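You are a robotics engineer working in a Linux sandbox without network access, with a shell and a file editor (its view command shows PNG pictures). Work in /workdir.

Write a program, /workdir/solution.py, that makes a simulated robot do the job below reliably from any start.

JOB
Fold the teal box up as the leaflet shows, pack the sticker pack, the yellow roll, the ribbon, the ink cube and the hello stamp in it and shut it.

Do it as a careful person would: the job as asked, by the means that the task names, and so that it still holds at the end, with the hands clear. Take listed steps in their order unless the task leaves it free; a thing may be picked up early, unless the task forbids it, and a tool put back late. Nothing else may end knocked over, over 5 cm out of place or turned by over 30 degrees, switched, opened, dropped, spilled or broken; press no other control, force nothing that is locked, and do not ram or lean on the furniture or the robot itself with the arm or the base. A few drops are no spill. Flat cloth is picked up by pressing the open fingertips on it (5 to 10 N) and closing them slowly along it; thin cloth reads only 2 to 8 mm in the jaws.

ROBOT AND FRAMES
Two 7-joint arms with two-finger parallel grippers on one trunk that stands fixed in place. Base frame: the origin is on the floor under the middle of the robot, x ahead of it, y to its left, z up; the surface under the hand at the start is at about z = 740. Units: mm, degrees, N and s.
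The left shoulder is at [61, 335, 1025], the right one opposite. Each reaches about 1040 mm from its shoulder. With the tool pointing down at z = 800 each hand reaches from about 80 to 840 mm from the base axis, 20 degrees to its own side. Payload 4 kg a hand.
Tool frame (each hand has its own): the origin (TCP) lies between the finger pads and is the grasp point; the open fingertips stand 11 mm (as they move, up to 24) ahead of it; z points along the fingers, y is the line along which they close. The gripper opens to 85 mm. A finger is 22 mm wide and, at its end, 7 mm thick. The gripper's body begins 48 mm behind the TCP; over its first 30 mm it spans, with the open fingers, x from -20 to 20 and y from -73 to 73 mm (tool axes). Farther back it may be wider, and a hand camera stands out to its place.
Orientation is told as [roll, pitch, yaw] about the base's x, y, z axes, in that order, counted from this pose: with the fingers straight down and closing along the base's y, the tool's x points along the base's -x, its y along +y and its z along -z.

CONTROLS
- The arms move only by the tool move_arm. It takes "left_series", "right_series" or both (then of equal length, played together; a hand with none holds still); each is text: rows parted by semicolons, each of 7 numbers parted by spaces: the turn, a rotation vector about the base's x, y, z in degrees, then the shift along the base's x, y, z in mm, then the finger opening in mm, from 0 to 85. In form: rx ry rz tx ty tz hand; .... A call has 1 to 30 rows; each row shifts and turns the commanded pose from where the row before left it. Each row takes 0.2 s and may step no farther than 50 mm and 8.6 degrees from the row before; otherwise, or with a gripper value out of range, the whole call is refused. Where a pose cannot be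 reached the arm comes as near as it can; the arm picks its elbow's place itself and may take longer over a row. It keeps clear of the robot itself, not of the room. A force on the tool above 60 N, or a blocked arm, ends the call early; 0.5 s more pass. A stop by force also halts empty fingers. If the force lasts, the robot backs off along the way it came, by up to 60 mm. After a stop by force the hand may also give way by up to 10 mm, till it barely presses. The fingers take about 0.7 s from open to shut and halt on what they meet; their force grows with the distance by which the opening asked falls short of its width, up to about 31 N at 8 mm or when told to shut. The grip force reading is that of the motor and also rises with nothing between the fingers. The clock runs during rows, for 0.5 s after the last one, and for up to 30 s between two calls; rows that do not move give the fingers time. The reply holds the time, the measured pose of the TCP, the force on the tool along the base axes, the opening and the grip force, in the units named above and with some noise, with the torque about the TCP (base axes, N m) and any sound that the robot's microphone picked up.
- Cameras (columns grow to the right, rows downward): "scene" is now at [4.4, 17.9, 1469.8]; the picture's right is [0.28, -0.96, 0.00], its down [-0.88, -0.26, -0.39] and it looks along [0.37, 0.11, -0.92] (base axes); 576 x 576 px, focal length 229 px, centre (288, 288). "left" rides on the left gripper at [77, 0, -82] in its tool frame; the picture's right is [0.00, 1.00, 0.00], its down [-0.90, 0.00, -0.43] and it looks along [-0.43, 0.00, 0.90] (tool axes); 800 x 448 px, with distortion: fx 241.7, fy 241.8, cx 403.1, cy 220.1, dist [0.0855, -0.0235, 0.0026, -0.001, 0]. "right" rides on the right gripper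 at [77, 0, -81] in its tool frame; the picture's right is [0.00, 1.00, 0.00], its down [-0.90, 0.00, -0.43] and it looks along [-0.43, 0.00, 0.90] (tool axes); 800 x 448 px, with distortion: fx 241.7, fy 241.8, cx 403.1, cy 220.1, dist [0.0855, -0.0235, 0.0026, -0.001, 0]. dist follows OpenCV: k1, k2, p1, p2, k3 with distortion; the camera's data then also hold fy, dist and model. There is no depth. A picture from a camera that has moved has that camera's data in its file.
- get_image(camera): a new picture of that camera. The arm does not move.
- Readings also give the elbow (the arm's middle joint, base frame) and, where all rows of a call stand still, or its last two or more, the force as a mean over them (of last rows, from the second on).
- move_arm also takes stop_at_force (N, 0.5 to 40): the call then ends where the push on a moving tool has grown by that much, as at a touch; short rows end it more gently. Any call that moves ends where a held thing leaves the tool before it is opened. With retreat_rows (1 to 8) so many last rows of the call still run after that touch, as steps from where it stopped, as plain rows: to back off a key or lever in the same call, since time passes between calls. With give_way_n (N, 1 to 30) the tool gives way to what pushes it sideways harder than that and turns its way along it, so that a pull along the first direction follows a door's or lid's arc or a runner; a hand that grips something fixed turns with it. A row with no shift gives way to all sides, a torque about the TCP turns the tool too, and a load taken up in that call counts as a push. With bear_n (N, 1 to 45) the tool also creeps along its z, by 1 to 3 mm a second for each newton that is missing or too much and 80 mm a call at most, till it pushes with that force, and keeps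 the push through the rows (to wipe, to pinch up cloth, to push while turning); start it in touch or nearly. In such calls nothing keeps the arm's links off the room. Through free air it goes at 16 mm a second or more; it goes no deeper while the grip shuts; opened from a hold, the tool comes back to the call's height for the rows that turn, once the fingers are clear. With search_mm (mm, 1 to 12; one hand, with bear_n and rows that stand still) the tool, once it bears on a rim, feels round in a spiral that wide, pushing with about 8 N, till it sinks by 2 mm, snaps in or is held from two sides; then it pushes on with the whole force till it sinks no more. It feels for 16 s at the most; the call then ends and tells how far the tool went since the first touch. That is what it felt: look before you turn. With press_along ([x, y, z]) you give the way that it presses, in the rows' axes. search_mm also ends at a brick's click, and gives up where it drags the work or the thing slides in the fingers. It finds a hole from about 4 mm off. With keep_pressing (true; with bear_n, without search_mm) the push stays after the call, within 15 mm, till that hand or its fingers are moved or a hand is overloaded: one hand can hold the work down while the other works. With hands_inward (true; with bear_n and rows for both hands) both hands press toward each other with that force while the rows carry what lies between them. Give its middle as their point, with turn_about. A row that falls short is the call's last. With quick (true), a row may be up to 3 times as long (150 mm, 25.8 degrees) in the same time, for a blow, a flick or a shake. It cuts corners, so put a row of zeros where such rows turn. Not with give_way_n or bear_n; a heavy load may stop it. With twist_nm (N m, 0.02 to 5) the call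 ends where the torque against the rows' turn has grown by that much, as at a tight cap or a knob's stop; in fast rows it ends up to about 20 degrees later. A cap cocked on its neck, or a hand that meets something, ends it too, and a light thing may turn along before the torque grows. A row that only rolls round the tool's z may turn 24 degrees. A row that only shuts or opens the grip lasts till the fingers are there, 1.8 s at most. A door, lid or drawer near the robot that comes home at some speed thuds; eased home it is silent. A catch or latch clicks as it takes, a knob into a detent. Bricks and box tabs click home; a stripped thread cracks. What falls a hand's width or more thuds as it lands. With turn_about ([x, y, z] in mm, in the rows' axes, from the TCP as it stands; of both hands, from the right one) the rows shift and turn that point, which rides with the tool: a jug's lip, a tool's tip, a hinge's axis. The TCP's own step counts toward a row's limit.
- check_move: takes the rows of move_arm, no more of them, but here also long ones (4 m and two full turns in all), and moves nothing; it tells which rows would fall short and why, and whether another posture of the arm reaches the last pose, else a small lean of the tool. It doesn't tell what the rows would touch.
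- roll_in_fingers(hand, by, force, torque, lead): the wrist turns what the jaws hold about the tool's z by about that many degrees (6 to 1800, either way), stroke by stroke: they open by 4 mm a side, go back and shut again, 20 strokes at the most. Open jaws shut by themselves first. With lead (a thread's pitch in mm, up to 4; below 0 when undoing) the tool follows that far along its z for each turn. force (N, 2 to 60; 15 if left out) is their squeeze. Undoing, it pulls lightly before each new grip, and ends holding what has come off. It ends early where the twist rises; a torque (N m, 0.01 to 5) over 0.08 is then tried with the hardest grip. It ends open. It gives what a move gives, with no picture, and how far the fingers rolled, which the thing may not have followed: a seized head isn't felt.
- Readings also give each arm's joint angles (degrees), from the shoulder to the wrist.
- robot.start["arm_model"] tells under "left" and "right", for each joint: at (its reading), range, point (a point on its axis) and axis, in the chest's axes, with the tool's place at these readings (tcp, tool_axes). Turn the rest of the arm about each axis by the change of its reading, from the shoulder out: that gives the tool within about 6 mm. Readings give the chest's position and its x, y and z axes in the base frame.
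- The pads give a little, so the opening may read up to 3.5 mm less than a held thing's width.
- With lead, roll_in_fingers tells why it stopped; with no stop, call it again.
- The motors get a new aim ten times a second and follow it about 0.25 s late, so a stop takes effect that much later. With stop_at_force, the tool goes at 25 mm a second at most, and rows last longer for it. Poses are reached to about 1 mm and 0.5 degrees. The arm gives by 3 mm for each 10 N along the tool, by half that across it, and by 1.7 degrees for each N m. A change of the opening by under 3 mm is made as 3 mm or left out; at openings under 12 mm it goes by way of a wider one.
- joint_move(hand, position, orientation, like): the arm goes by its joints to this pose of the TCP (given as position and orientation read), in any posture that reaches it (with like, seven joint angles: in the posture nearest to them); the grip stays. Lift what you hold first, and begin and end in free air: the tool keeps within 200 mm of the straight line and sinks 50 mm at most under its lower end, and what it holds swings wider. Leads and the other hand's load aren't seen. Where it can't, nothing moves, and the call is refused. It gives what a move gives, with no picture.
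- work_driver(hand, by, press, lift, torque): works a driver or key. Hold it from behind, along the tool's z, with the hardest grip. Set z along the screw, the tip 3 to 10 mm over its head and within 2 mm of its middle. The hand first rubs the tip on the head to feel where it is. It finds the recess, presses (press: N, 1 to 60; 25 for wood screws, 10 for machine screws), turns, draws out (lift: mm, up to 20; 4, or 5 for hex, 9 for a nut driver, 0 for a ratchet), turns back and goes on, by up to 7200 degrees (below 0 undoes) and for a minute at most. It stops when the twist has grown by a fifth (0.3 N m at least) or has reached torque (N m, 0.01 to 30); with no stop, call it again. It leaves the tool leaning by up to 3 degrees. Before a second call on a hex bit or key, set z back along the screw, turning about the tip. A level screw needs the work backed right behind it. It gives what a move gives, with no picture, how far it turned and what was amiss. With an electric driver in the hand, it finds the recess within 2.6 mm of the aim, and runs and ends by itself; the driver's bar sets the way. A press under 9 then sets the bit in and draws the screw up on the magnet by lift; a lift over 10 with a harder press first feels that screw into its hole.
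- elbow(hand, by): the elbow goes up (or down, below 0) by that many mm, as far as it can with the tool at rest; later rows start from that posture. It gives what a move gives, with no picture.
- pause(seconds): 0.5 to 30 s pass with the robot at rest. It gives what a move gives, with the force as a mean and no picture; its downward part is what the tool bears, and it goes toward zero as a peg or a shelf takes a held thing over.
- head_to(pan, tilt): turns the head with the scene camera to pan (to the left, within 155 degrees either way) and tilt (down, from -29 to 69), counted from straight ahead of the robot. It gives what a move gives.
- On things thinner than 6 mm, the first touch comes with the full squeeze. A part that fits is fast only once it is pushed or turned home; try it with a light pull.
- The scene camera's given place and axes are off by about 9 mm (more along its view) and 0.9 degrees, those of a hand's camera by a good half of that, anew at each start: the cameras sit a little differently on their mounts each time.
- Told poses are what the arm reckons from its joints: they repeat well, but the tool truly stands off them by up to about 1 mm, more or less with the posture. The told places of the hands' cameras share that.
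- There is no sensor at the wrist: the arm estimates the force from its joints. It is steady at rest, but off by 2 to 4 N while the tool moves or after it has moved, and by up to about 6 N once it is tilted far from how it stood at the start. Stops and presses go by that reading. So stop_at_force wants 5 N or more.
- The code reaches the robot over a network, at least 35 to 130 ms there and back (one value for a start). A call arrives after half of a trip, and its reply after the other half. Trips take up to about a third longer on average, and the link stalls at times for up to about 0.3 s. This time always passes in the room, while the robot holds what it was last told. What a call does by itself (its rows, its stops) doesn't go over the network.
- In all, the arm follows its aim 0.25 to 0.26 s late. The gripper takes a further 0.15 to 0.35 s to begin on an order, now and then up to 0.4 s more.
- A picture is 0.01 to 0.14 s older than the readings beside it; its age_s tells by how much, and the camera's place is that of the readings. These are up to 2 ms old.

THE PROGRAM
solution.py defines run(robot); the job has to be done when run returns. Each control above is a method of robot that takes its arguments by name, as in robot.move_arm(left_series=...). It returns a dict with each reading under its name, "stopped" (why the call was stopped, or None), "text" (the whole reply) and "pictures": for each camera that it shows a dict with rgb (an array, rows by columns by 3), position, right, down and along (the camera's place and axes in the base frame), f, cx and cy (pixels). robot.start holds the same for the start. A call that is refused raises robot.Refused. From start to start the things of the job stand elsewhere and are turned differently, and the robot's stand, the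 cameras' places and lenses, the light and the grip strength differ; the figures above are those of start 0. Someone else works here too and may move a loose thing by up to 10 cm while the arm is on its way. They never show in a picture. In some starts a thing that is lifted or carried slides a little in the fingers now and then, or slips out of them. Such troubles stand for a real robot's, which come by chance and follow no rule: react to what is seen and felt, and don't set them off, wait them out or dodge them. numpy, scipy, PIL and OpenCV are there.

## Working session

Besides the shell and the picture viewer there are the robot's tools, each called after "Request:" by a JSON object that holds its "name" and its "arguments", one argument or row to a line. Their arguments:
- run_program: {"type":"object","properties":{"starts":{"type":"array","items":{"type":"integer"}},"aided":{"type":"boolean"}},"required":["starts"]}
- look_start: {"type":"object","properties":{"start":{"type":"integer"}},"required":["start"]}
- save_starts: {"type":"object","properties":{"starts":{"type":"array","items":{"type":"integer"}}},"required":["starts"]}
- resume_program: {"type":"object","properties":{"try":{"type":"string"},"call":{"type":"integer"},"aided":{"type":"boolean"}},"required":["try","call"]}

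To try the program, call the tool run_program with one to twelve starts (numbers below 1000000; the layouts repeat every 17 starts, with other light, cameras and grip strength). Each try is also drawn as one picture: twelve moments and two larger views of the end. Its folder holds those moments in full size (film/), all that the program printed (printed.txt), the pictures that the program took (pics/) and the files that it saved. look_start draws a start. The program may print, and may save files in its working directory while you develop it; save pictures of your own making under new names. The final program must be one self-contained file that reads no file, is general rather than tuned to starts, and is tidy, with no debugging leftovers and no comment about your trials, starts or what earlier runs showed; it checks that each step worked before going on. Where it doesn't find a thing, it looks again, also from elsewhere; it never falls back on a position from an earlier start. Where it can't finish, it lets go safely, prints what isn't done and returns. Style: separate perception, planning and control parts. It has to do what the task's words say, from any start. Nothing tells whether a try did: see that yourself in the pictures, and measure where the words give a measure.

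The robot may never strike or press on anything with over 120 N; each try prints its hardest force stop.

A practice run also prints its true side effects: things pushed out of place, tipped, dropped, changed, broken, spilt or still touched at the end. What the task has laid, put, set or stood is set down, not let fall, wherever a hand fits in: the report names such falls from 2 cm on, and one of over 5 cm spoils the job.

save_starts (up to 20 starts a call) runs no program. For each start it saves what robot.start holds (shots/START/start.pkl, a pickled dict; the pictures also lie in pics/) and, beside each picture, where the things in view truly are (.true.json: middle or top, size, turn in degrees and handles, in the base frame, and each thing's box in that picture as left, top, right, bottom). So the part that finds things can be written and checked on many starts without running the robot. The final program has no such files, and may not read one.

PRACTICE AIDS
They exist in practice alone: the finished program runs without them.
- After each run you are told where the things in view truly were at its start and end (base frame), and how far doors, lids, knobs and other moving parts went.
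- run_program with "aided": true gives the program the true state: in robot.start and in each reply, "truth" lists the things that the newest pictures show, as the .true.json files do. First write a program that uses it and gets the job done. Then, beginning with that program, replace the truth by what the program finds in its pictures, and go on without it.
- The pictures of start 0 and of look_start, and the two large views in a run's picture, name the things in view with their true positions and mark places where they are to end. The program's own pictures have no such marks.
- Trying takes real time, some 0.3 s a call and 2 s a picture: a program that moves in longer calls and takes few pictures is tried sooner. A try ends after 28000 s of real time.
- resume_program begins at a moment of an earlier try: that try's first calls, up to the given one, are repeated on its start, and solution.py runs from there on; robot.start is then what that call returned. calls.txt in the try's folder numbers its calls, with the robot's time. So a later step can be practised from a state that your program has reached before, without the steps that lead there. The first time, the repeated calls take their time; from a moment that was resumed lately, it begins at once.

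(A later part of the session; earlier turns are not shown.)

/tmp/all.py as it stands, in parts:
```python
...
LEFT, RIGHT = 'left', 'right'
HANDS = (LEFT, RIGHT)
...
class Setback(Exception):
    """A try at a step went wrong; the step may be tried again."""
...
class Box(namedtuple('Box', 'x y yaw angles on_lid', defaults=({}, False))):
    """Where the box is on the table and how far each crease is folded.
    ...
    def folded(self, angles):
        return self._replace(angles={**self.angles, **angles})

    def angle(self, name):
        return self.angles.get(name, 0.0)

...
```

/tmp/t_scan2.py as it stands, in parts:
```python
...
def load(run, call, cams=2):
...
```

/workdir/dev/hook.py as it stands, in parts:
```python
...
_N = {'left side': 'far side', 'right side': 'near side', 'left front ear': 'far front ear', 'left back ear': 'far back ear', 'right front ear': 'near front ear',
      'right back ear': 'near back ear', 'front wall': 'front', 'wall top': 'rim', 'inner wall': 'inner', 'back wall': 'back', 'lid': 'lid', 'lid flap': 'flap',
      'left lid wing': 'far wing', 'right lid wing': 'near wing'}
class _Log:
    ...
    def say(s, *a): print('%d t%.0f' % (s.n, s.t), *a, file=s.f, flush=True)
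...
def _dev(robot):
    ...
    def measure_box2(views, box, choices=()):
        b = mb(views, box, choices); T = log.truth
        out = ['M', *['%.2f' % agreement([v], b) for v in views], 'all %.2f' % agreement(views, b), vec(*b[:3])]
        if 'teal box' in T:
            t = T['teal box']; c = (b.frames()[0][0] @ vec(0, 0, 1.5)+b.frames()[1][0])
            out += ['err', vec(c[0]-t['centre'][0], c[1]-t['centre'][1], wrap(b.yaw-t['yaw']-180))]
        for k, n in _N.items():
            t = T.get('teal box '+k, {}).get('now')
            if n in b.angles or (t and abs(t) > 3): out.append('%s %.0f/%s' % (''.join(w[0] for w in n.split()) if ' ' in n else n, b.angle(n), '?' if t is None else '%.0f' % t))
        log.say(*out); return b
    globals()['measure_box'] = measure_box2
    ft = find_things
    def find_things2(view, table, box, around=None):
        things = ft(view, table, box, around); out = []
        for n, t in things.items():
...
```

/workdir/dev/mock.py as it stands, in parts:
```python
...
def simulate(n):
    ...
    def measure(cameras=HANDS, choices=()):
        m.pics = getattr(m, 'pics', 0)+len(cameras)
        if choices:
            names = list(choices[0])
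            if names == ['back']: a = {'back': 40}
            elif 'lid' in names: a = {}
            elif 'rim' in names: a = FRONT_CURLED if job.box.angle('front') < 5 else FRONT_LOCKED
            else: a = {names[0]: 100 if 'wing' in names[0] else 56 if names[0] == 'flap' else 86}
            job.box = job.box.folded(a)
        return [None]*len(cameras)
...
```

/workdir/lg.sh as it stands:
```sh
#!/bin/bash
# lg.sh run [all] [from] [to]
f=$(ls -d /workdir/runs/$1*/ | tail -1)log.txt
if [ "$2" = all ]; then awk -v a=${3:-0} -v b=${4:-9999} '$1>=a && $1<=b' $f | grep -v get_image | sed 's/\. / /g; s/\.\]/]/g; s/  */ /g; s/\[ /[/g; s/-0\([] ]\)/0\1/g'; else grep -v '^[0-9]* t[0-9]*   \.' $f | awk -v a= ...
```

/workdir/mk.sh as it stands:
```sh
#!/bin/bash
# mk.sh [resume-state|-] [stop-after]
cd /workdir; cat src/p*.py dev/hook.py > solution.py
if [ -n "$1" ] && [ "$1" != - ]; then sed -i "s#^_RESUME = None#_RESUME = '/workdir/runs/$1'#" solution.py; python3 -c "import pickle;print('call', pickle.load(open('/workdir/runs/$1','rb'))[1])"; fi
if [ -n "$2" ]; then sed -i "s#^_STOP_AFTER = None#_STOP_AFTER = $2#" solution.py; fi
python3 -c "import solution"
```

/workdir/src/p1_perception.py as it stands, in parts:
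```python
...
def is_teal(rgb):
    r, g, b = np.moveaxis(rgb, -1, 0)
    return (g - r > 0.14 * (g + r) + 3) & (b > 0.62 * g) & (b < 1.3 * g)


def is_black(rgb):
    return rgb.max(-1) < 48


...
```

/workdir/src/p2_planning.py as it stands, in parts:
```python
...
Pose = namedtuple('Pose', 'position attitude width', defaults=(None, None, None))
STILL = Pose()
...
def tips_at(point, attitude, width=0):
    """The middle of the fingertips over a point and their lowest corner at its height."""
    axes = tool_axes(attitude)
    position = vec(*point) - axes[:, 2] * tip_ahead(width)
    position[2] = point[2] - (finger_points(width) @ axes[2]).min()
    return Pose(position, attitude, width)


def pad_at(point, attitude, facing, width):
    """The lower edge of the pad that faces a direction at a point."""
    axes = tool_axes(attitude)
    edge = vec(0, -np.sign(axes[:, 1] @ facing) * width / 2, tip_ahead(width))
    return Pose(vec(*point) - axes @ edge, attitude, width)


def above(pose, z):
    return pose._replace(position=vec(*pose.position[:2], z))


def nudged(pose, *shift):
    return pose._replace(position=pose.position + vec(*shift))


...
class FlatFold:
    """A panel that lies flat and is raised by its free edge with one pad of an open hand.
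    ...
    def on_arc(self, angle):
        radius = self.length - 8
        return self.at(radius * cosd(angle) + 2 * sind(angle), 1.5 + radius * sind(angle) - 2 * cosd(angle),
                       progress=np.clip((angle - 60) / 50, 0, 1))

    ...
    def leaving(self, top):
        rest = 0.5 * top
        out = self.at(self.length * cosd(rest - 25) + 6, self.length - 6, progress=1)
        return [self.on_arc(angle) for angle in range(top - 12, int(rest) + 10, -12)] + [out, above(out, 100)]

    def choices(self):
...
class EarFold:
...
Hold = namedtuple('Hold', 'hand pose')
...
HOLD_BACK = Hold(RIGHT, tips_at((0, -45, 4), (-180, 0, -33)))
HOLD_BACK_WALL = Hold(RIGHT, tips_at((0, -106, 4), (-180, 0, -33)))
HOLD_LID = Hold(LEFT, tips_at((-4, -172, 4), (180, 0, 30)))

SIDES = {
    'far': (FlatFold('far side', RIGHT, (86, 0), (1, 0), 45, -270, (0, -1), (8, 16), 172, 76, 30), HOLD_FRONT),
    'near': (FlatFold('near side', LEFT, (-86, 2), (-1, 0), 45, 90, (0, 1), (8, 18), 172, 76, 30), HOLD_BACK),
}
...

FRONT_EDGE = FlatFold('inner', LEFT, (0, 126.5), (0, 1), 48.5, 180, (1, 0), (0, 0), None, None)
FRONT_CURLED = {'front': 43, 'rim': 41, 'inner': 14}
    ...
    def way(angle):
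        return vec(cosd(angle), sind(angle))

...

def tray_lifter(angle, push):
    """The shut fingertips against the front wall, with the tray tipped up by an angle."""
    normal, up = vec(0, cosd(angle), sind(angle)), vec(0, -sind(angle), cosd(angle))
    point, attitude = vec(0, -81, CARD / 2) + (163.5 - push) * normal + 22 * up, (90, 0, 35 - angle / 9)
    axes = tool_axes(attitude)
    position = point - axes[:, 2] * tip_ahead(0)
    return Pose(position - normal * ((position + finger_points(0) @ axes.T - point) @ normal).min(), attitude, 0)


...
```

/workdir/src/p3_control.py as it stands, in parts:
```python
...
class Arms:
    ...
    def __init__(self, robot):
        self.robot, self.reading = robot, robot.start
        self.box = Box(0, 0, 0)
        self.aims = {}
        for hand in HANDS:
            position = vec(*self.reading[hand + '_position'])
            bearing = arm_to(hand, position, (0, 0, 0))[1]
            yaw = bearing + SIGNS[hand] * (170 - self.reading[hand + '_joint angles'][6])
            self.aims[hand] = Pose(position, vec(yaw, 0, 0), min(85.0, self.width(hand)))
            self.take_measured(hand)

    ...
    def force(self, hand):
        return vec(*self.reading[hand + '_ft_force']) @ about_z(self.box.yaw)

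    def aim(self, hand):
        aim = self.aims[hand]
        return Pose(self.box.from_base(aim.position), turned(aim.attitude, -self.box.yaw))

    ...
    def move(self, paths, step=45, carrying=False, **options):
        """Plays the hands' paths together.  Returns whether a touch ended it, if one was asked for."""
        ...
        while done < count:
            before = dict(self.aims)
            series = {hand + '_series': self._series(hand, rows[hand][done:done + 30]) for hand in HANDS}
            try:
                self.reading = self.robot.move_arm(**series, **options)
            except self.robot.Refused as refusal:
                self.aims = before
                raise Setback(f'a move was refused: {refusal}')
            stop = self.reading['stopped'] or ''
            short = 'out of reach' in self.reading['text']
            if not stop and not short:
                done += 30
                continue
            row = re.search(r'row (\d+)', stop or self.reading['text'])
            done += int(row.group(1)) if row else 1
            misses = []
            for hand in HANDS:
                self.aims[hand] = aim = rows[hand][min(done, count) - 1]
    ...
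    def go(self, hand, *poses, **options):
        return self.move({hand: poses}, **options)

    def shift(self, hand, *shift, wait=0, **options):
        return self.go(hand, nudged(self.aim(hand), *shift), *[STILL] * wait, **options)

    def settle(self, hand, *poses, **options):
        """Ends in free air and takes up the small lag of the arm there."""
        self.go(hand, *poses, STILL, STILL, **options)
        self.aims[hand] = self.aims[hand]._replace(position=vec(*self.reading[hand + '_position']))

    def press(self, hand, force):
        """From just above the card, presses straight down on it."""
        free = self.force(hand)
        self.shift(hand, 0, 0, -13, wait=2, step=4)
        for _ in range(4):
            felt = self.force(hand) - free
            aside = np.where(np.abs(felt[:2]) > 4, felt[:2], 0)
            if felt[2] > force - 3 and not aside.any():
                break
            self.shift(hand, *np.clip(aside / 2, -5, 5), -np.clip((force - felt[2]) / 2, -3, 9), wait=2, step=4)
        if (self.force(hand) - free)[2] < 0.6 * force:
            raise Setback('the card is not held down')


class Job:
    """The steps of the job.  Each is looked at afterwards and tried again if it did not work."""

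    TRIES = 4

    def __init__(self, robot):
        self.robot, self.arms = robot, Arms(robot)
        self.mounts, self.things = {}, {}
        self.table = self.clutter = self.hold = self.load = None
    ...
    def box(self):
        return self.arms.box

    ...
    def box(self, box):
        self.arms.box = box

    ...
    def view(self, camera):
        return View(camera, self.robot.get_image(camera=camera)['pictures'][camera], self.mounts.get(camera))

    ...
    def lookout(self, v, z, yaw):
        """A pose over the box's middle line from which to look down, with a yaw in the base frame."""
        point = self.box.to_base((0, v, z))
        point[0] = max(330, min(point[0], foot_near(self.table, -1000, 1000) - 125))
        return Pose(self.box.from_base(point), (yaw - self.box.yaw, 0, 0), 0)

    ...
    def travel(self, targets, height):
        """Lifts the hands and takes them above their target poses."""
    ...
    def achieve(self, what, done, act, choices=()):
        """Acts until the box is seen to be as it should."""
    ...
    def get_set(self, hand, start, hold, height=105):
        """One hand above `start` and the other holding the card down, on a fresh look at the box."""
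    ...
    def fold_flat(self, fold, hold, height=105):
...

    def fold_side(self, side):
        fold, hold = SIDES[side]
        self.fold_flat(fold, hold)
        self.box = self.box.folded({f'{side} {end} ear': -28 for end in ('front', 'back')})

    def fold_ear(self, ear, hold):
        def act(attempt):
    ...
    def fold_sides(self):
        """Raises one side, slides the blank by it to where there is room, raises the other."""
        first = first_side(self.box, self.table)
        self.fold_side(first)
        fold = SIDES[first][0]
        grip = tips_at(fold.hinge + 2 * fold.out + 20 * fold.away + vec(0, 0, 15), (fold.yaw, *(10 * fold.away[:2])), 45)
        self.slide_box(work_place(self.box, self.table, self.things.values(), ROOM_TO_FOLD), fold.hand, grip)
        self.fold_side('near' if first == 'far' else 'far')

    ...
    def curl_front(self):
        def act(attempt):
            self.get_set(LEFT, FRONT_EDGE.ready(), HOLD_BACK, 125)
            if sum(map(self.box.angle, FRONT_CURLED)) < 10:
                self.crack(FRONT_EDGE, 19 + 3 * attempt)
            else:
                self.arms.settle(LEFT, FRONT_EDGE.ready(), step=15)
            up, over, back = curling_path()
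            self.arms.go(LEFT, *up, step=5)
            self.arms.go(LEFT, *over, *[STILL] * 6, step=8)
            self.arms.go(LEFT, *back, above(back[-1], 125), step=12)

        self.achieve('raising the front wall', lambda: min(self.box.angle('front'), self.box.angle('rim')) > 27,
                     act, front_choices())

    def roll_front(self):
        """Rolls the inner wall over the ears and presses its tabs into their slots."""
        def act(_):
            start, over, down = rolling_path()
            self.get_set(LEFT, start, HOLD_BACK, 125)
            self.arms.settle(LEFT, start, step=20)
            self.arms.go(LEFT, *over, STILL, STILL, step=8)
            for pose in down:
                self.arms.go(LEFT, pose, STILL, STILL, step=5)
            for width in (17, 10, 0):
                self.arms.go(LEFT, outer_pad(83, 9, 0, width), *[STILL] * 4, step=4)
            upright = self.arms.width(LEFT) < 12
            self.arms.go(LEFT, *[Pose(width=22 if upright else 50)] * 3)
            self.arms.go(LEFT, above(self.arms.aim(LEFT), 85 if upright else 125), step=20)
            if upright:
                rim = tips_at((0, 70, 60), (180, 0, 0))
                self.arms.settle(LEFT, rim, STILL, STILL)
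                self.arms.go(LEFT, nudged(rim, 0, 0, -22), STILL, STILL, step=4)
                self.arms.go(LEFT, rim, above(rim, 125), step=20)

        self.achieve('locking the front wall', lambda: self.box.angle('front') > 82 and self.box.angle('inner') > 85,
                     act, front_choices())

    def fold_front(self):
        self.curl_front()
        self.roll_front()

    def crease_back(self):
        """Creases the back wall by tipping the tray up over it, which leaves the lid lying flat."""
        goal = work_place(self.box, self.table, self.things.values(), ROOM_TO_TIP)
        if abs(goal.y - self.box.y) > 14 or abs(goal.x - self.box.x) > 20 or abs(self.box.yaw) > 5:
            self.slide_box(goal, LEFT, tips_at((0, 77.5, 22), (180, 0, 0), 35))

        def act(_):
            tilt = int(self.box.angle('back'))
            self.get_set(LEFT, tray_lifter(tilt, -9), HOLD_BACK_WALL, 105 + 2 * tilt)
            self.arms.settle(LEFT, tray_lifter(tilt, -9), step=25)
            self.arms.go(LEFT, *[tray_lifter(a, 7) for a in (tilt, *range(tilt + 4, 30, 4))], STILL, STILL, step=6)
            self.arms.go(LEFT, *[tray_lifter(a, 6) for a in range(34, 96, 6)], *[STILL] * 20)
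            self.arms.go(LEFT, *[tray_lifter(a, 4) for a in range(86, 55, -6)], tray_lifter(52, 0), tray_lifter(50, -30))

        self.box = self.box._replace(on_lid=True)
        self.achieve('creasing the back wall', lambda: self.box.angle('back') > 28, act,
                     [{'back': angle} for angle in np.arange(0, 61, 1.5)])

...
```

View /workdir/pics/m.png

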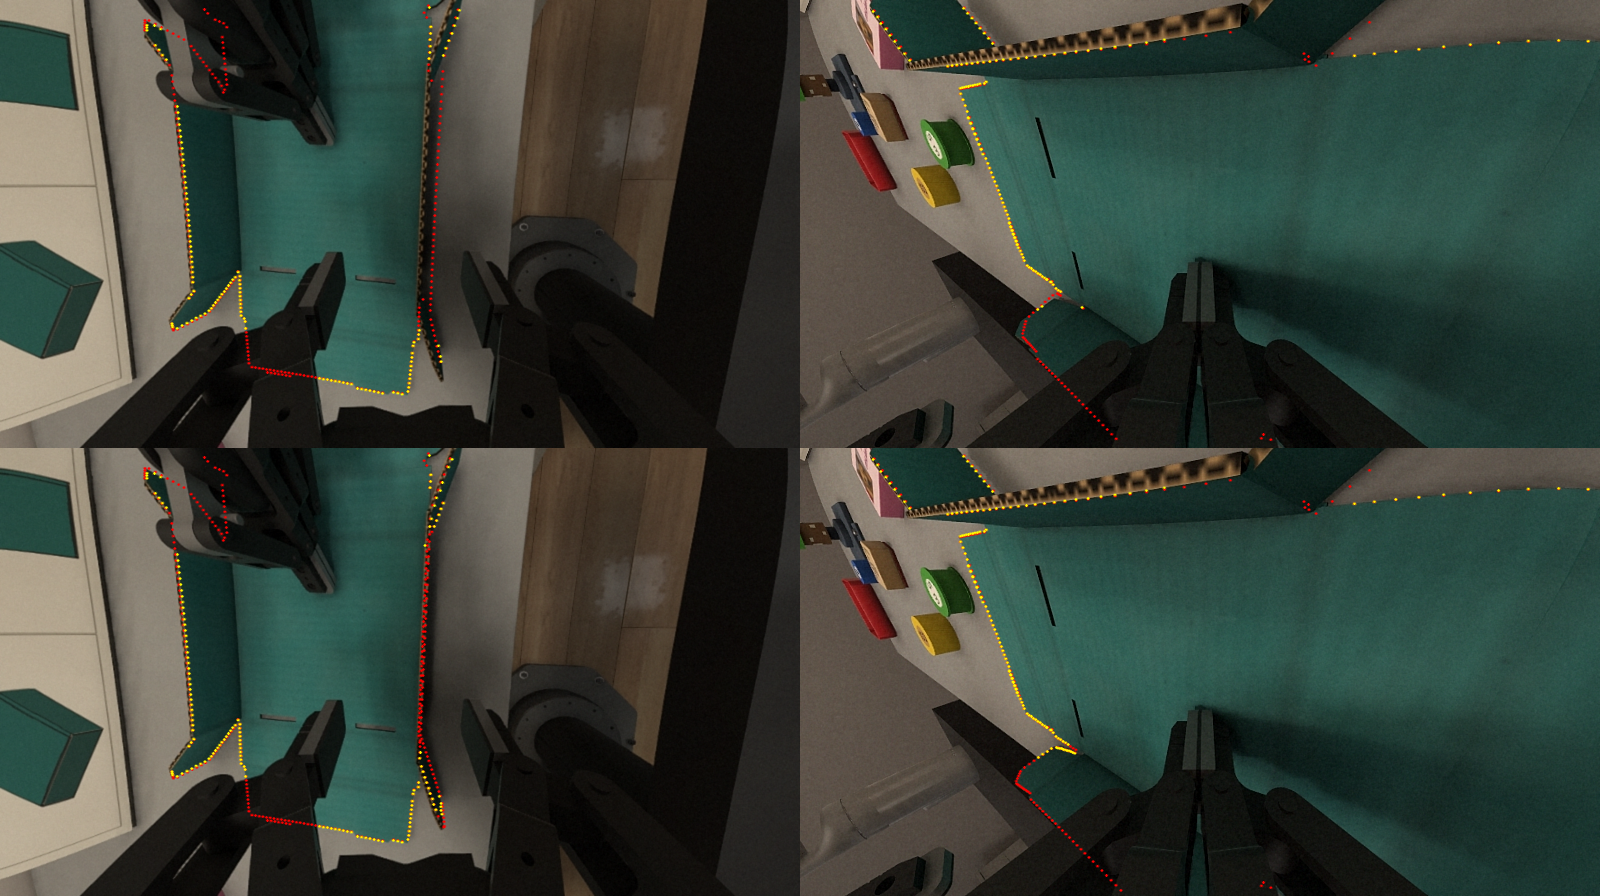

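```bash
cd /workdir && python3 - <<'EOF'
p='src/p1_perception.py'; s=open(p).read()
s=s.replace('''def is_black(rgb):
    return rgb.max(-1) < 48
''','''def is_black(rgb):
    return (rgb.max(-1) < 48) & ~is_teal(rgb)
''')
open(p,'w').write(s)

p='src/p2_planning.py'; s=open(p).read()
s=s.replace('''        return [self.on_arc(angle) for angle in range(top - 12, int(rest) + 10, -12)] + [out, above(out, 100)]
''','''        watch = nudged(above(out, 125), *(-self.out * 90 * abs(self.out[0])))
        return [self.on_arc(angle) for angle in range(top - 12, int(rest) + 10, -12)] + [out, above(out, 100), watch]
''')
a=s.index("FRONT_EDGE = "); b=s.index("def tray_lifter")
s=s[:a]+'''FRONT_EDGE = FlatFold('inner', LEFT, (0, 126.5), (0, 1), 48.5, 0, (1, 0), (0, 0), None, None)
FRONT_LOCKED = {'front': 89.5, 'rim': 81.5, 'inner': 97.5}
RIM_PRESSER = tips_at((46, 78, 48), (-180, 14, -8))


def outer_pad(v, z, lean, width):
    """The left hand astride the front wall, placed by the pad that is outside the tray."""
    return pad_at((0, v, z), (0, 0, lean), (0, -1, 0), width)


def curling_path():
    """Pushes the free edge of the front wall up and over, so that its creases give."""
    up = ((181, 2.5), (168, 2.5), (165, 12), (159, 24), (148, 39), (135, 51))
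    over = ((118, 56), (102, 57), (86, 55), (72, 51), (62, 46), (58, 41))
    back = ((69, 56), (86, 62), (102, 65), (119, 64), (140, 60), (146, 62))
    return [[outer_pad(v, z, 12, 60) for v, z in part] for part in (up, over, back)]


def rolling_path():
    """Stands the front wall up and tucks the inner wall down, till both lie between the pads."""
    over = ((128, 23, 40), (112, 25, 40), (97, 30, 40), (81, 32, 40), (81, 32, 20), (81, 29, 0))
    down = ((26, 41), (18, 36), (11, 30), (7, 25))
    return (outer_pad(170, 33, 40, 40), [outer_pad(v, z, lean, 40) for v, z, lean in over],
            [outer_pad(83, z, 0, width) for z, width in down])


def wall_keeper(width):
    """Keeps the doubled front wall upright near one end, out of the other hand's way."""
    return pad_at((-38, 82.5, 12), (0, -14, 0), (0, -1, 0), width)


def front_choices():
    cracked = itertools.product((0, 8), (0, 8, 16), (0, 8, 16))
    curled = itertools.product(range(22, 58, 7), (8, 25, 42, 55), (10, 30, 50, 72))
    return [dict(zip(FRONT_LOCKED, angles)) for angles in (*cracked, *curled)] + [FRONT_LOCKED]


'''+s[b:]
s=s.replace("HOLD_LID = Hold(LEFT, tips_at((-4, -172, 4), (180, 0, 30)))","HOLD_LID = Hold(LEFT, tips_at((-4, -168, 4), (180, -8, 30)))")
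open(p,'w').write(s)

p='src/p3_control.py'; s=open(p).read()
a=s.index("    def press(self, hand, force):"); b=s.index("class Job:")
s=s[:a]+'''    def press(self, hand, force):
        """From just above the card, presses straight down on it, as far as the arm may be bent."""
        free, depth = self.force(hand), 13
        self.shift(hand, 0, 0, -depth, wait=2, step=4)
        for _ in range(4):
            felt = self.force(hand) - free
            aside = np.where(np.abs(felt[:2]) > 4, felt[:2], 0)
            deeper = min(np.clip((force - felt[2]) / 2, -3, 9), 30 - depth)
            if deeper < 1.5 and not aside.any():
                break
            depth += deeper
            self.shift(hand, *np.clip(aside / 2, -5, 5), -deeper, wait=2, step=4)
        if (self.force(hand) - free)[2] < force / 2:
            raise Setback('the card is not held down')


'''+s[b:]
s=s.replace('''        self.aims = {}
        for hand in HANDS:
            position''','''        self.aims, self.clicks = {}, 0
        for hand in HANDS:
            position''')
s=s.replace('''            stop = self.reading['stopped'] or \'\'
''','''            self.clicks += self.reading['text'].partition('heard:')[2].partition('\\n')[0].count('click')
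            stop = self.reading['stopped'] or \'\'
''')
s=s.replace('''    def fold_side(self, side):
        fold, hold = SIDES[side]
        self.fold_flat(fold, hold)
        self.box = self.box.folded({f'{side} {end} ear': -28 for end in ('front', 'back')})

''','')
s=s.replace("        self.fold_side(first)\n","        self.fold_flat(*SIDES[first])\n").replace("        self.fold_side('near' if first == 'far' else 'far')","        self.fold_flat(*SIDES['near' if first == 'far' else 'far'])")
s=s.replace("sum(map(self.box.angle, FRONT_CURLED)) < 10","sum(map(self.box.angle, FRONT_LOCKED)) < 10")
s=s.replace('''        self.achieve('raising the front wall', lambda: min(self.box.angle('front'), self.box.angle('rim')) > 27,
                     act, front_choices())''','''        def done():
            return self.box.angle('front') > 20 and self.box.angle('rim') + self.box.angle('inner') > 35

        self.achieve('raising the front wall', done, act, front_choices())''')
a=s.index("    def roll_front(self):"); b=s.index("    def fold_front(self):")
s=s[:a]+'''    def roll_front(self):
        """Rolls the inner wall over the ears and presses its tabs into their slots."""
        def act(attempt):
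            start, over, down = rolling_path()
            self.get_set(LEFT, start, HOLD_BACK, 125)
            self.arms.settle(LEFT, start, step=20)
            self.arms.go(LEFT, *over, STILL, STILL, step=6)
            for pose in down:
                self.arms.go(LEFT, pose, STILL, STILL, step=5)
            for width in (17, 10, 0):
                self.arms.go(LEFT, outer_pad(83, 9, 0, width), *[STILL] * 4, step=4)
            if self.arms.width(LEFT) > 12:
                raise Setback('the inner wall does not lie against the outer one')
            self.press_tabs_home(16 + 3 * attempt)

        self.achieve('locking the front wall', lambda: self.box.angle('front') > 82 and self.box.angle('inner') > 85,
                     act, front_choices())

    def press_tabs_home(self, depth):
        """One hand keeps the doubled wall upright while the other presses on its rim."""
        arms = self.arms
        arms.go(LEFT, *[outer_pad(84, 9, 0, 14)] * 3, wall_keeper(14), wall_keeper(12.5), step=6)
        self.travel({RIGHT: RIM_PRESSER}, 105)
        arms.settle(RIGHT, nudged(RIM_PRESSER, 0, 0, 6), step=20)
        clicks = arms.clicks
        arms.go(RIGHT, nudged(RIM_PRESSER, 0, 0, -depth), STILL, STILL, step=3)
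        if arms.clicks < clicks + 2:
            arms.go(LEFT, *[wall_keeper(0)] * 5)
        arms.go(RIGHT, nudged(RIM_PRESSER, 0, 0, 10), step=8)
        arms.move({LEFT: [Pose(width=24)] * 3, RIGHT: [above(RIM_PRESSER, 130), self.lookout(-100, 150, -180)]})
        arms.go(LEFT, above(arms.aim(LEFT), 125), step=20)

'''+s[b:]
s=s.replace("tips_at((0, 77.5, 22), (180, 0, 0), 35)","tips_at((0, 77.5, 22), (0, 0, 0), 35)")
open(p,'w').write(s)

p='dev/hook.py'; s=open(p).read()
s=s.replace('''        log.say(*out); return b
''','''        log.say(*out)
        _pk.dump(dict(npic=log.npic, cams=[v.camera for v in views], box=tuple(box), choices=list(choices), out=tuple(b), mounts=job.mounts,
                      truth={n: T.get('teal box '+k, {}).get('now') for k, n in _N.items()}), open('m%03d.pkl' % log.n, 'wb'))
        return b
''')
open(p,'w').write(s)
p='dev/mock.py'; s=open(p).read()
s=s.replace("a = FRONT_CURLED if","a = {'front': 36, 'rim': 41, 'inner': 14} if")
open(p,'w').write(s)
EOF
cat >> dev/lib.py <<'EOF'
def rundir(run): return sorted(glob.glob('/workdir/runs/%s*/' % run))[-1]
def runpics(run): return sorted(f for f in glob.glob(rundir(run)+'pics/*.png') if not f.split('/')[-1].startswith('000'))
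def measured(run, call):
    d = pickle.load(open(rundir(run)+'m%03d.pkl' % call, 'rb')); fs = runpics(run)
    d['views'] = [view(f, d['mounts']) for f in fs[d['npic']-len(d['cams']):d['npic']]]
    d['box'], d['out'] = Box(*d['box']), Box(*d['out']); return d
EOF
OMP_NUM_THREADS=1 python3 dev/mock.py 14b & OMP_NUM_THREADS=1 python3 dev/mock.py 4; wait
```

```text
14 time 508 calls 229 pics 59
    the sides crack:314 | hands 11
    the sides crack:318 | hands 5
    the sides crack:320 | hands 5
    the sides crack:321 | hands 12
    the sides act:331 | left near side -1, right far side -1
    the sides let_go:215 | left near side -1
    the sides travel:234 | left near side -1, hands 16
    the sides travel:235 | left near side -1
    the sides act:363 | left near side -1
    the ears act:342 | right far back ear -1, right near back ear -1, left far front ear -1, left near front ear -1
    the front wall act:389 | left inner -1
    the front wall act:404 | left inner -1, left front -1, left rim -1
    the front wall act:406 | left inner 4, left front -1
    the front wall act:408 | left front 0, left inner -1
    the front wall press_tabs_home:419 | left front -1, left inner 1, left near front ear -1
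    the front wall let_go:215 | left front 1, left inner 2, left near front ear -1
    the front wall travel:234 | left front 1, left inner 2, left near front ear -1
    the front wall travel:235 | left front 1, left inner 2, left near front ear -1
    the front wall settle:107 | left front 1, left inner 2, left near front ear -1
    the front wall press_tabs_home:423 | left front 1, left inner 2, left near front ear -1, right far front ear -1
    the front wall press_tabs_home:425 | left front 1, left inner 1, left near front ear -1, right far front ear -1
    the front wall press_tabs_home:426 | left front 1, left inner 1, left near front ear -1, right far front ear -1
    the front wall press_tabs_home:427 | left front -1, left inner -1
    the front wall press_tabs_home:428 | left inner -1
    the back wall act:444 | left front -1, left rim -1, left inner -1
    the wings and the flap crack:318 | hands 15
    the wings and the flap crack:320 | hands 15
    the wings and the flap act:331 | right near wing -1, right far wing -1, right flap -1
    setting the tray down act:463 | left front -1, left rim -1, left inner -0
    packing the sticker pack unload:558 | left rim 6, left inner 6
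    packing the yellow roll place:550 | left rim 4, left inner 4
    packing the yellow roll unload:558 | left inner 6
    packing the ink cube place:550 | left near back ear 5
    shutting the box act:597 | left front -1, left rim -1, left inner -1
    shutting the box settle:107 | left front -1, left rim -1, left inner -1
    shutting the box act:599 | left front -1, left rim -1, left inner -1, right lid -1, right flap -1, right far wing -1
    shutting the box act:600 | left front 2, left rim 1, left inner 1, right lid -1, right flap -1, right far wing -1
    shutting the box act:601 | right lid -1, right flap 1, right far wing -1
    shutting the box act:606 | hands 19, left front 4, left rim 3, left inner 3
4 time 511 calls 233 pics 62
    the sides crack:314 | hands 11
    the sides crack:318 | hands 5
    the sides crack:320 | hands 4
    the sides crack:321 | hands 12
    the wings and the flap crack:318 | hands 15
    the wings and the flap crack:320 | hands 15
    shutting the box act:606 | hands 19
```

```bash
cd /workdir && ./mk.sh 043_start0/state3.pkl
```

```text
call 111
```

Request:
{"name": "resume_program", "arguments": {
  "try": "043_start0",
  "call": 111,
  "aided": true
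}}

```text
start 0: the program ran to its end; ended at 429 s after 78 calls; force stops 0; side effects: feed scrap tipped; feed how tipped; feed how on the floor; order how on the floor; feed scrap was pushed out of place; feed how was pushed out of place; picture: runs/044_start0/film.png
truly, at the start (base frame, mm): teal box middle [409.0, -109.0, 741.0], turned 165.0 degrees; sticker pack middle [490.0, 136.0, 748.0], turned -57.0 degrees; teal box inside top [408.0, -110.0, 743.0], turned 165.0 degrees; yellow roll middle [479.0, 245.0, 751.0], turned 138.0 degrees; ribbon middle [314.0, 105.0, 749.0], turned -25.0 degrees; ink cube middle [368.0, 170.0, 749.0], turned 170.0 degrees; hello stamp middle [319.0, 334.0, 750.0], turned 14.0 degrees; black thumb nut middle [500.0, 500.0, 867.0], turned -90.0 degrees; white drive gear middle [500.0, 500.0, 853.0], turned -90.0 degrees; ball bearing middle [500.0, 500.0, 829.0], turned -90.0 degrees; brass sleeve middle [500.0, 500.0, 815.0], turned -90.0 degrees; green guide wheel middle [500.0, 500.0, 801.0], turned -90.0 degrees; worn roller middle [500.0, 500.0, 782.0], turned -90.0 degrees; new roller middle [450.0, 380.0, 754.0], turned -90.0 degrees; teal box leaflet middle [699.0, -93.0, 873.0], turned -94.0 degrees; teal box left side middle [514.0, -137.0, 741.0], turned to 0.0 degrees (shut 90.0, open 0.0)
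truly, at the end (base frame, mm): teal box middle [381.0, 615.0, 914.0], turned 6.0 degrees; sticker pack middle [493.0, 128.0, 748.0], turned -41.0 degrees; yellow roll middle [362.0, 494.0, 751.0], turned -158.0 degrees; ribbon middle [314.0, 105.0, 749.0], turned -25.0 degrees; ink cube middle [356.0, -11.0, 749.0], turned 163.0 degrees; hello stamp middle [315.0, 335.0, 750.0], turned 16.0 degrees; teal box wall top middle [353.0, 562.0, 986.0], turned to 49.8 degrees (shut 90.0, open 0.0); teal box right front ear middle [416.0, 560.0, 991.0], turned to 89.3 degrees (shut 90.0, open 0.0); teal box inner wall middle [361.0, 568.0, 967.0], turned to 99.9 degrees (shut 90.0, open 0.0); teal box front wall middle [363.0, 550.0, 967.0], turned to 87.4 degrees (shut 90.0, open 0.0); teal box right side middle [450.0, 633.0, 969.0], turned to 87.8 degrees (shut 90.0, open 0.0); teal box left side middle [292.0, 616.0, 896.0], turned to 87.8 degrees (shut 90.0, open 0.0); teal box right back ear middle [435.0, 703.0, 925.0], turned to 87.0 degrees (shut 90.0, open 0.0); teal box left back ear middle [323.0, 690.0, 874.0], turned to 89.2 degrees (shut 90.0, open 0.0); black thumb nut middle [500.0, 500.0, 867.0], turned -90.0 degrees; teal box back wall middle [391.0, 709.0, 869.0], turned to -1.9 degrees (shut 90.0, open 0.0)
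truly, parts that move: teal box left side turns from 90 (shut) to 0 (open) degrees: 0 at the start, 0 to 153.8 on the way, 87.8 at the end; teal box inner wall turns from 90 (shut) to 0 (open) degrees: 0 at the start, 0 to 127.1 on the way, 99.9 at the end; teal box wall top turns from 90 (shut) to 0 (open) degrees: -0 at the start, -0 to 72.4 on the way, 49.8 at the end; teal box lid turns from 90 (shut) to 0 (open) degrees: 0 at the start, -140 to 0 on the way, -121.5 at the end; teal box front wall turns from 90 (shut) to 0 (open) degrees: -0 at the start, -0.2 to 90.8 on the way, 87.4 at the end; teal box back wall turns from 90 (shut) to 0 (open) degrees: -0 at the start, -17.8 to 1.1 on the way, -1.9 at the end; teal box left lid wing turns from 90 (shut) to 0 (open) degrees: 0 at the start, 0 to 0 on the way, 0 at the end; teal box left front ear turns from 90 (shut) to 0 (open) degrees: -0 at the start, -54.4 to 150.8 on the way, 90 at the end
locking the front wall: the box is not where it was
Stopped at the front wall the box was lost from sight
```

```bash
cd /workdir && ./lg.sh 044 all 111 160
```

```text
111 t0 ===== 3 the front wall
112 t210 travel 1384 l [-56 115 125] F[-1 -1 -2] w0.0 r [0 -58 24] F[-1 0 34] w0.0 
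113 t211 travel 1385 l [0 154 124] F[0 2 -1] w60.5 r [0 -58 24] F[-1 0 34] w0.0 
114 t212 crack 1460 l [0 155 50] F[0 1 0] w60.5 r [0 -58 24] F[-1 0 34] w0.0 
115 t213 crack 1461 l [0 154 34] F[0 0 0] w60.5 r [0 -58 24] F[-1 0 34] w0.0 
116 t215 crack 1463 l [1 148 21] F[-1 9 3] w61.9 r [0 -58 24] F[-1 0 34] w0.0 
117 t217 crack 1464 l [1 146 20] F[-4 23 6] w64.1 r [0 -58 24] F[-3 -11 34] w0.0 
118 t220 crack 1470 l [1 135 49] F[-2 22 11] w64.1 r [0 -58 24] F[-3 -13 34] w0.0 
119 t224 crack 1471 l [0 149 37] F[0 -1 -2] w59.9 r [0 -59 24] F[-1 0 34] w0.0 
120 t228 act 1539 l [0 112 75] F[0 3 0] w60.8 r [0 -59 24] F[-1 0 34] w0.0 
121 t233 act 1540 l [0 33 69] F[1 1 4] w61.6 r [0 -59 24] F[-1 0 34] w0.0 
122 t236 act 1541 l [0 120 126] F[1 -1 -1] w59.9 r [0 -59 24] F[-1 0 34] w0.0 
124 t236 M 0.83 0.71 all 0.82 [414.4 -243.5 -1 ] err [-0.6 -0.5 0 ] fs 86/85 ns 85/84 ffe 82/89 fbe 92/90 nfe 83/85 nbe 91/88 front 37/43 rim 42/1 inner 13/51
125 t246 travel 1385 l [0 169 126] F[-2 -1 -1] w40.0 r [0 -58 24] F[-1 0 34] w0.0 
126 t248 act 1553 l [0 169 63] F[0 -1 1] w40.0 r [0 -58 24] F[-1 0 34] w0.0 
127 t253 act 1554 l [0 63 55] F[-2 7 6] w41.2 r [0 -58 24] F[-1 0 34] w0.0 
128 t254 act 1556 l [0 63 52] F[0 4 7] w40.9 r [0 -58 24] F[-1 0 34] w0.0 
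129 t256 act 1556 l [0 65 44] F[2 2 5] w38.1 r [0 -58 24] F[-1 0 34] w0.0 
130 t258 act 1556 l [0 66 39] F[0 0 5] w35.3 r [0 -58 24] F[-1 0 34] w0.0 
131 t259 act 1556 l [0 67 36] F[0 -3 6] w32.8 r [0 -58 24] F[-1 0 34] w0.0 
132 t261 act 1558 l [0 71 32] F[3 -9 0] w28.0 r [0 -58 24] F[-1 2 33] w0.0 
133 t262 act 1558 l [-2 75 30] F[0 -7 -2] w21.6 r [0 -56 23] F[-1 3 34] w0.0 
134 t265 act 1558 l [-2 81 30] F[0 -2 -1] w9.2 r [0 -56 23] F[-1 3 33] w0.0 
135 t268 press_tabs_home 1569 l [-38 77 38] F[6 4 -1] w14.3 r [-2 -57 23] F[-3 1 34] w0.0 
136 t270 let_go 1365 l [-43 75 38] F[1 -1 0] w13.7 r [-2 -57 36] F[0 2 -3] w0.0 
137 t270 travel 1384 l [-44 75 38] F[1 0 2] w13.2 r [-3 -57 106] F[1 3 0] w0.0 
138 t273 travel 1385 l [-44 75 38] F[1 -1 2] w12.9 r [52 75 105] F[1 2 0] w0.0 
139 t274 press_tabs_home 1571 l [-44 75 38] F[1 -1 2] w12.9 r [52 75 81] F[-1 4 1] w0.0 
140 t276 press_tabs_home 1573 l [-44 76 36] F[1 1 -1] w12.3 r [53 75 76] F[-1 2 5] w0.0 stopped in row 9 (left hand): the held thing left the tool; the commanded pose is now the measured one 
141 t278 press_tabs_home 1573 l [-44 77 36] F[0 1 -2] w12.3 r [53 76 74] F[-7 -1 36] w0.0 
142 t280 press_tabs_home 1575 l [-43 81 36] F[1 -5 0] w9.2 r [54 76 74] F[-6 0 36] w0.0 
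143 t282 press_tabs_home 1576 l [-45 83 36] F[0 -1 0] w9.2 r [52 75 83] F[0 3 -1] w0.0 
144 t284 press_tabs_home 1577 l [-45 83 36] F[0 0 0] w24.9 r [-1 -100 148] F[1 2 -1] w0.0 
145 t286 press_tabs_home 1578 l [-44 83 125] F[0 1 -2] w24.9 r [-1 -100 148] F[1 2 0] w0.0 
147 t286 M 0.14 0.01 all 0.08 [417.1 -244.7 -0.5] err [15.1 -17.7 0.5] fs 86/88 ns 85/88 ffe 82/89 fbe 92/90 nfe 83/89 nbe 91/87 front 57/88 rim 55/53 inner 30/101
147 t286 !! locking the front wall: the box is not where it was
148 t295 release 1433 l [-44 84 150] F[2 0 -2] w24.9 r [-1 -100 148] F[1 2 0] w0.0 
149 t301 travel 1385 l [0 151 201] F[-1 -1 -2] w9.2 r [0 -170 198] F[0 1 0] w0.0 heard: thud, thud 
151 t301 M 0.00 0.00 all 0.00 [414.4 -243.5 -1 ] err [9.4 -228.5 179 ] fs 86/88 ns 85/88 ffe 82/90 fbe 92/90 nfe 83/90 nbe 91/87 front 57/90 rim 55/60 inner 30/119
152 t316 reach_over 1394 l [-48 804 260] F[-1 2 0] w9.2 r [0 -170 198] F[1 1 0] w0.0 
153 t318 reach_over 1394 l [-48 804 260] F[-1 2 0] w9.2 r [-30 -317 258] F[0 2 0] w0.0 
155 t323 travel 1385 l [0 151 200] F[0 -1 0] w9.2 r [-1 -170 198] F[1 2 1] w0.0 
157 t323 M 0.00 0.00 all 0.00 [414.4 -243.5 -1 ] err [9.4 -229.5 179 ] fs 86/88 ns 85/88 ffe 82/90 fbe 92/90 nfe 83/90 nbe 91/87 front 57/91 rim 55/60 inner 30/120 lid 0/-124
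158 t336 reach_over 1394 l [-49 805 260] F[0 0 -1] w9.2 r [-1 -170 198] F[1 3 1] w0.0 
159 t338 reach_over 1394 l [-49 804 260] F[-1 0 -2] w9.2 r [-30 -317 258] F[0 2 -1] w0.0 
160 t340 head_to {'pan': 0, 'tilt': 62} pic 10
```

View /workdir/runs/044_start0/film.png

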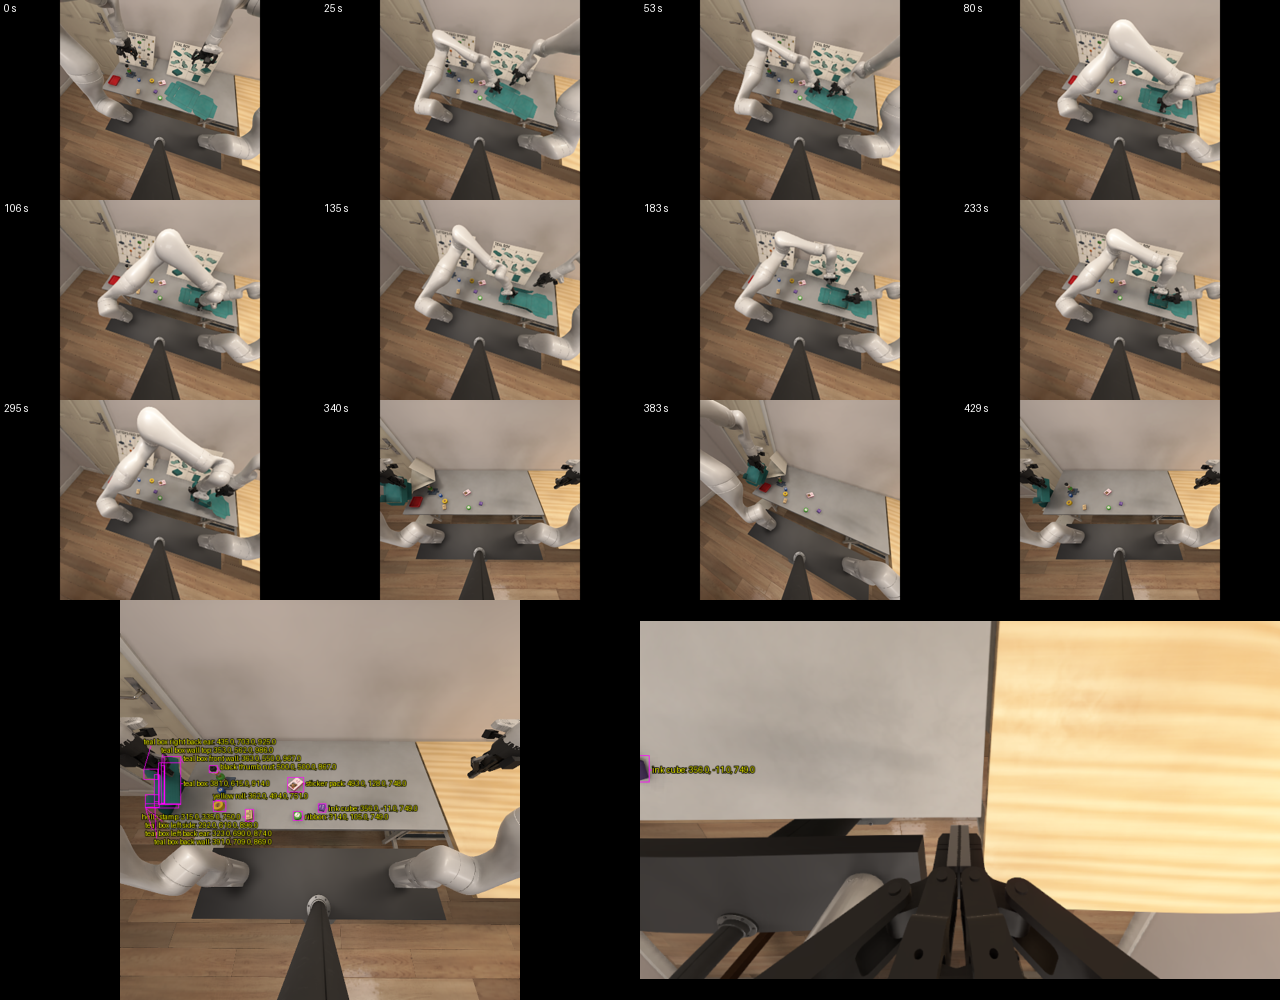

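```bash
cd /workdir && grep -l click runs/*/printed.txt | head -20; grep -n -B6 -A3 click runs/041_start14/printed.txt | cut -c1-250 | head -40; grep -n -A28 'def roll' dev/job.py dev/steps.py | head -60; cat runs/044_start0/calls.txt | sed -n '130,146p' | cut -c1-200
```

```text
runs/033_start14/printed.txt
runs/035_start14/printed.txt
runs/036_start14/printed.txt
runs/038_start14/printed.txt
dev/steps.py:100:def roller(a, b, c, lean, w, s=24, gap=0):
dev/steps.py-101-    v, z = chain3(a, b, c, s, 1.5+gap+7*max(0, sind(180-lean-a-b-c)))
dev/steps.py-102-    return inner(v, z, lean, w)
dev/steps.py:103:def roll(c):
dev/steps.py-104-    h, g = LH, RH
dev/steps.py-105-    S = roller(40, 30, 2, 20, 48, gap=8)
dev/steps.py-106-    c.go(h, (V(*c.at(h)[:2], 125),), hover(S, 125), S)
dev/steps.py-107-    c.go(h, *[roller(*k) for k in ((58,38,8,20,48,20), (76,45,10,20,48,20), (90,56,12,20,48,23))], STILL, STILL, step=8, tag='up')
dev/steps.py-108-    c.look(g)
dev/steps.py-109-    c.go(h, *[roller(*k) for k in ((92,76,15,18,48,28), (90,92,18,12,45,32))], STILL, STILL, step=8, tag='over')
dev/steps.py-110-    c.look(g)
dev/steps.py-111-    for v, z in ((42, 26), (47, 18), (53, 11), (58, 7)):
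dev/steps.py-112-        c.go(h, inner(v, z, 0, 83-v), STILL, STILL, step=5, tag='down%d' % z)
dev/steps.py-113-    c.look(g)
dev/steps.py-114-    for w in (17, 10, 0):
dev/steps.py-115-        c.go(h, outer(83, 9, 0, w), *[STILL]*4, step=4, tag='w%d' % w)
dev/steps.py-116-    c.look(g)
dev/steps.py-117-    c.go(h, (None, None, 22), STILL, STILL, tip((0, 77.5, 60), (180,0,0), 22))
dev/steps.py-118-    settle(c, h, tip((0, 70, 60), (180,0,0)), STILL, STILL)
dev/steps.py-119-    c.go(h, tip((0, 70, 38), (180,0,0)), STILL, STILL, step=4, tag='click')
dev/steps.py-120-    c.go(h, tip((0, 70, 60), (180,0,0)))
dev/steps.py-121-    c.look(g)
dev/steps.py-122-def touch(p, n, o, w=0):
dev/steps.py-123-    """pose with the fingertips over p, touching the plane through p with the normal n"""
dev/steps.py-124-    R = axes(o); n = V(*n); q = V(*p)-R @ V(0, 0, tip_ahead(w))
dev/steps.py-125-    return q-n*(((q+finger_points(w) @ R.T)-V(*p)) @ n).min(), o, w
dev/steps.py-126-def tray_at(a, push, zc=22):
dev/steps.py-127-    n, t = V(0, cosd(a), sind(a)), V(0, -sind(a), cosd(a))
dev/steps.py-128-    return touch(V(0, -81, 1.5)+(163.5-push)*n+zc*t, n, (90, 0, 35-a/9))
dev/steps.py-129-def free(c, h, z=110):
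dev/steps.py-130-    """lift a hand off and take its true place as the aim"""
dev/steps.py-131-    settle(c, h, (V(*c.at(h)[:2], max(z, c.at(h)[2])),))
130 257.5 s move_arm
131 258.7 s move_arm
132 260.9 s move_arm
133 262.5 s move_arm
134 264.8 s move_arm
135 268.2 s move_arm
136 269.5 s move_arm
137 270.5 s move_arm
138 272.7 s move_arm
139 274.1 s move_arm
140 276.4 s move_arm
141 278.1 s move_arm
142 279.7 s move_arm
143 281.8 s move_arm
144 283.9 s move_arm
145 285.5 s move_arm
146 285.6 s get_image
```

```bash
cd /workdir && for r in 033 035 036 038; do echo == $r; grep -B7 -A2 click runs/${r}_start14/printed.txt | cut -c1-300 | tail -11; done
```

```text
== 033
  ! 2  ['heard: click, click']
z46 #2 t=206.6 l p [-0.1 75.3 72.9] F [-0.   1.4  4.1] w 0.0 lag [ 0.1  0.7 -2.7]

== 035
down7 #51 t=190.5 l p [ 0.8 71.3 32. ] F [-0.1 -0.3  0.9] w 25.6 lag [-0.8 -0.8 -0.9]
LOOK #52 345s  box=411,-232,741/178/0 inner=-1.2 Fbe=90.5 Ffe=84.5 Fside=79.1 Nbe=89.8 Nfe=84.9
w17 #53 t=192.4 l p [ 0.9 75.4 33.8] F [-0.3 -0.  -0.5] w 16.4 lag [-0.9 -0.9 -0.4]
w10 #54 t=194.0 l p [ 0.8 79.2 33.6] F [ 0.  -0.8  0.4] w 9.2 lag [-0.8 -1.2 -0.1]
w0 #55 t=195.8 l p [ 0.6 83.8 34. ] F [-0.   0.2  0.4] w 0.0 lag [-0.6 -0.8 -0.8]
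LOOK #56 356s  box=411,-232,741/178/0 inner=-1.2 Fbe=90.5 Ffe=84.5 Fside=79.1 Nbe=89.8 Nfe=84.9
settle left [-0.5 -1.  -0.5]
click #59 t=201.8 l p [-0.2 69.6 62.8] F [-1.   0.3  0.5] w 0.0 lag [ 0.2  0.4 -0.6]
LOOK #61 371s  box=411,-232,741/178/0 Fbe=90.5 Ffe=84.5 Fside=79.1 Nbe=89.8 Nfe=84.9 Nside=80.4
 #63 t=205.7 l p [ 0.5 77.  46.1] F [0.2 0.6 0.5] w 0.0 lag [-0.5  0.5 -0.9]
== 036
w10 #21 t=188.2 l p [ 2.9 73.5 44.7] F [ 1.7 -1.4 14.4] w 41.2 lag [ -2.9   4.5 -11.2]
w0 #22 t=190.1 l p [ 3.  78.2 43.9] F [ 0.1 -2.  13.5] w 41.2 lag [ -3.    4.8 -10.7]
LOOK #23 190s  box=412,-230,741/178/0 front=81.4 inner=28.6 Fbe=90.5 Ffe=108.7 Fside=80.0 Nbe=89.8 Nfe=106.4 top=63.3
  ! 24 stopped in row 5 (left hand): the held thing left the tool; the commanded pose is now the measured one []
after stop #24 t=197.5 l p [ 1.6 78.8 86.3] F [-0.   0.9  1. ] w 22.8 lag [0. 0. 0.]
after stop #24 t=197.5 r p [  2.6 -58.   25.2] F [-1.1 -1.4  2.8] w 0.0 lag [0. 0. 0.]
settle left [0.7 1.1 0. ]
click #27 t=202.2 l p [-0.5 66.2 68.6] F [ 0.3 -2.6 11.3] w 0.0 lag [ 0.5  3.8 -6.4]
LOOK #29 213s  box=411,-230,741/179/0 front=81.3 inner=16.6 Fbe=90.5 Ffe=88.6 Fside=86.7 Nbe=89.8 Nfe=88.6 top=60.0
Traceback (most recent call last):
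== 038
down7 #10 t=188.4 l p [ 0.4 69.6 33.2] F [-0.1  0.2  3.5] w 25.6 lag [-0.4  0.9 -2.1]
LOOK #11 73s  box=412,-230,741/179/0 front=90.1 inner=57.9 Fbe=90.5 Ffe=89.7 Fside=90.4 Nbe=89.8 Nfe=89.7 top=97.8
w17 #12 t=190.8 l p [ 0.5 73.7 34.4] F [-1.1 -0.   2.7] w 20.8 lag [-0.5  0.8 -1. ]
w10 #13 t=192.4 l p [ 0.5 76.2 34.9] F [-0.1 -3.5  1.6] w 16.8 lag [-0.5  1.8 -1.4]
w0 #14 t=194.2 l p [-0.  81.1 34.9] F [ 0.9 -3.8  2.8] w 9.2 lag [ 0.   1.9 -1.7]
LOOK #15 85s  box=412,-226,741/179/0 front=89.8 inner=106.9 Fbe=90.5 Ffe=89.6 Fside=88.4 Nbe=89.7 Nfe=89.6 top=73.4
settle left [-0.2  0.3  0. ]
  ! 18  ['heard: click, click']
click #18 t=201.2 l p [ 0.2 69.  67.1] F [-0.5  1.8  8.5] w 0.0 lag [-0.2  1.  -4.9]
LOOK #20 100s  box=412,-226,741/179/0 front=89.4 inner=97.7 Fbe=90.4 Ffe=89.6 Fside=88.7 Nbe=89.7 Nfe=89.6 top=81.3
 #22 t=205.4 l p [ 0.6 77.5 44.9] F [-0.5  0.2  1.1] w 9.6 lag [-0.6 -0.   0.3]
```

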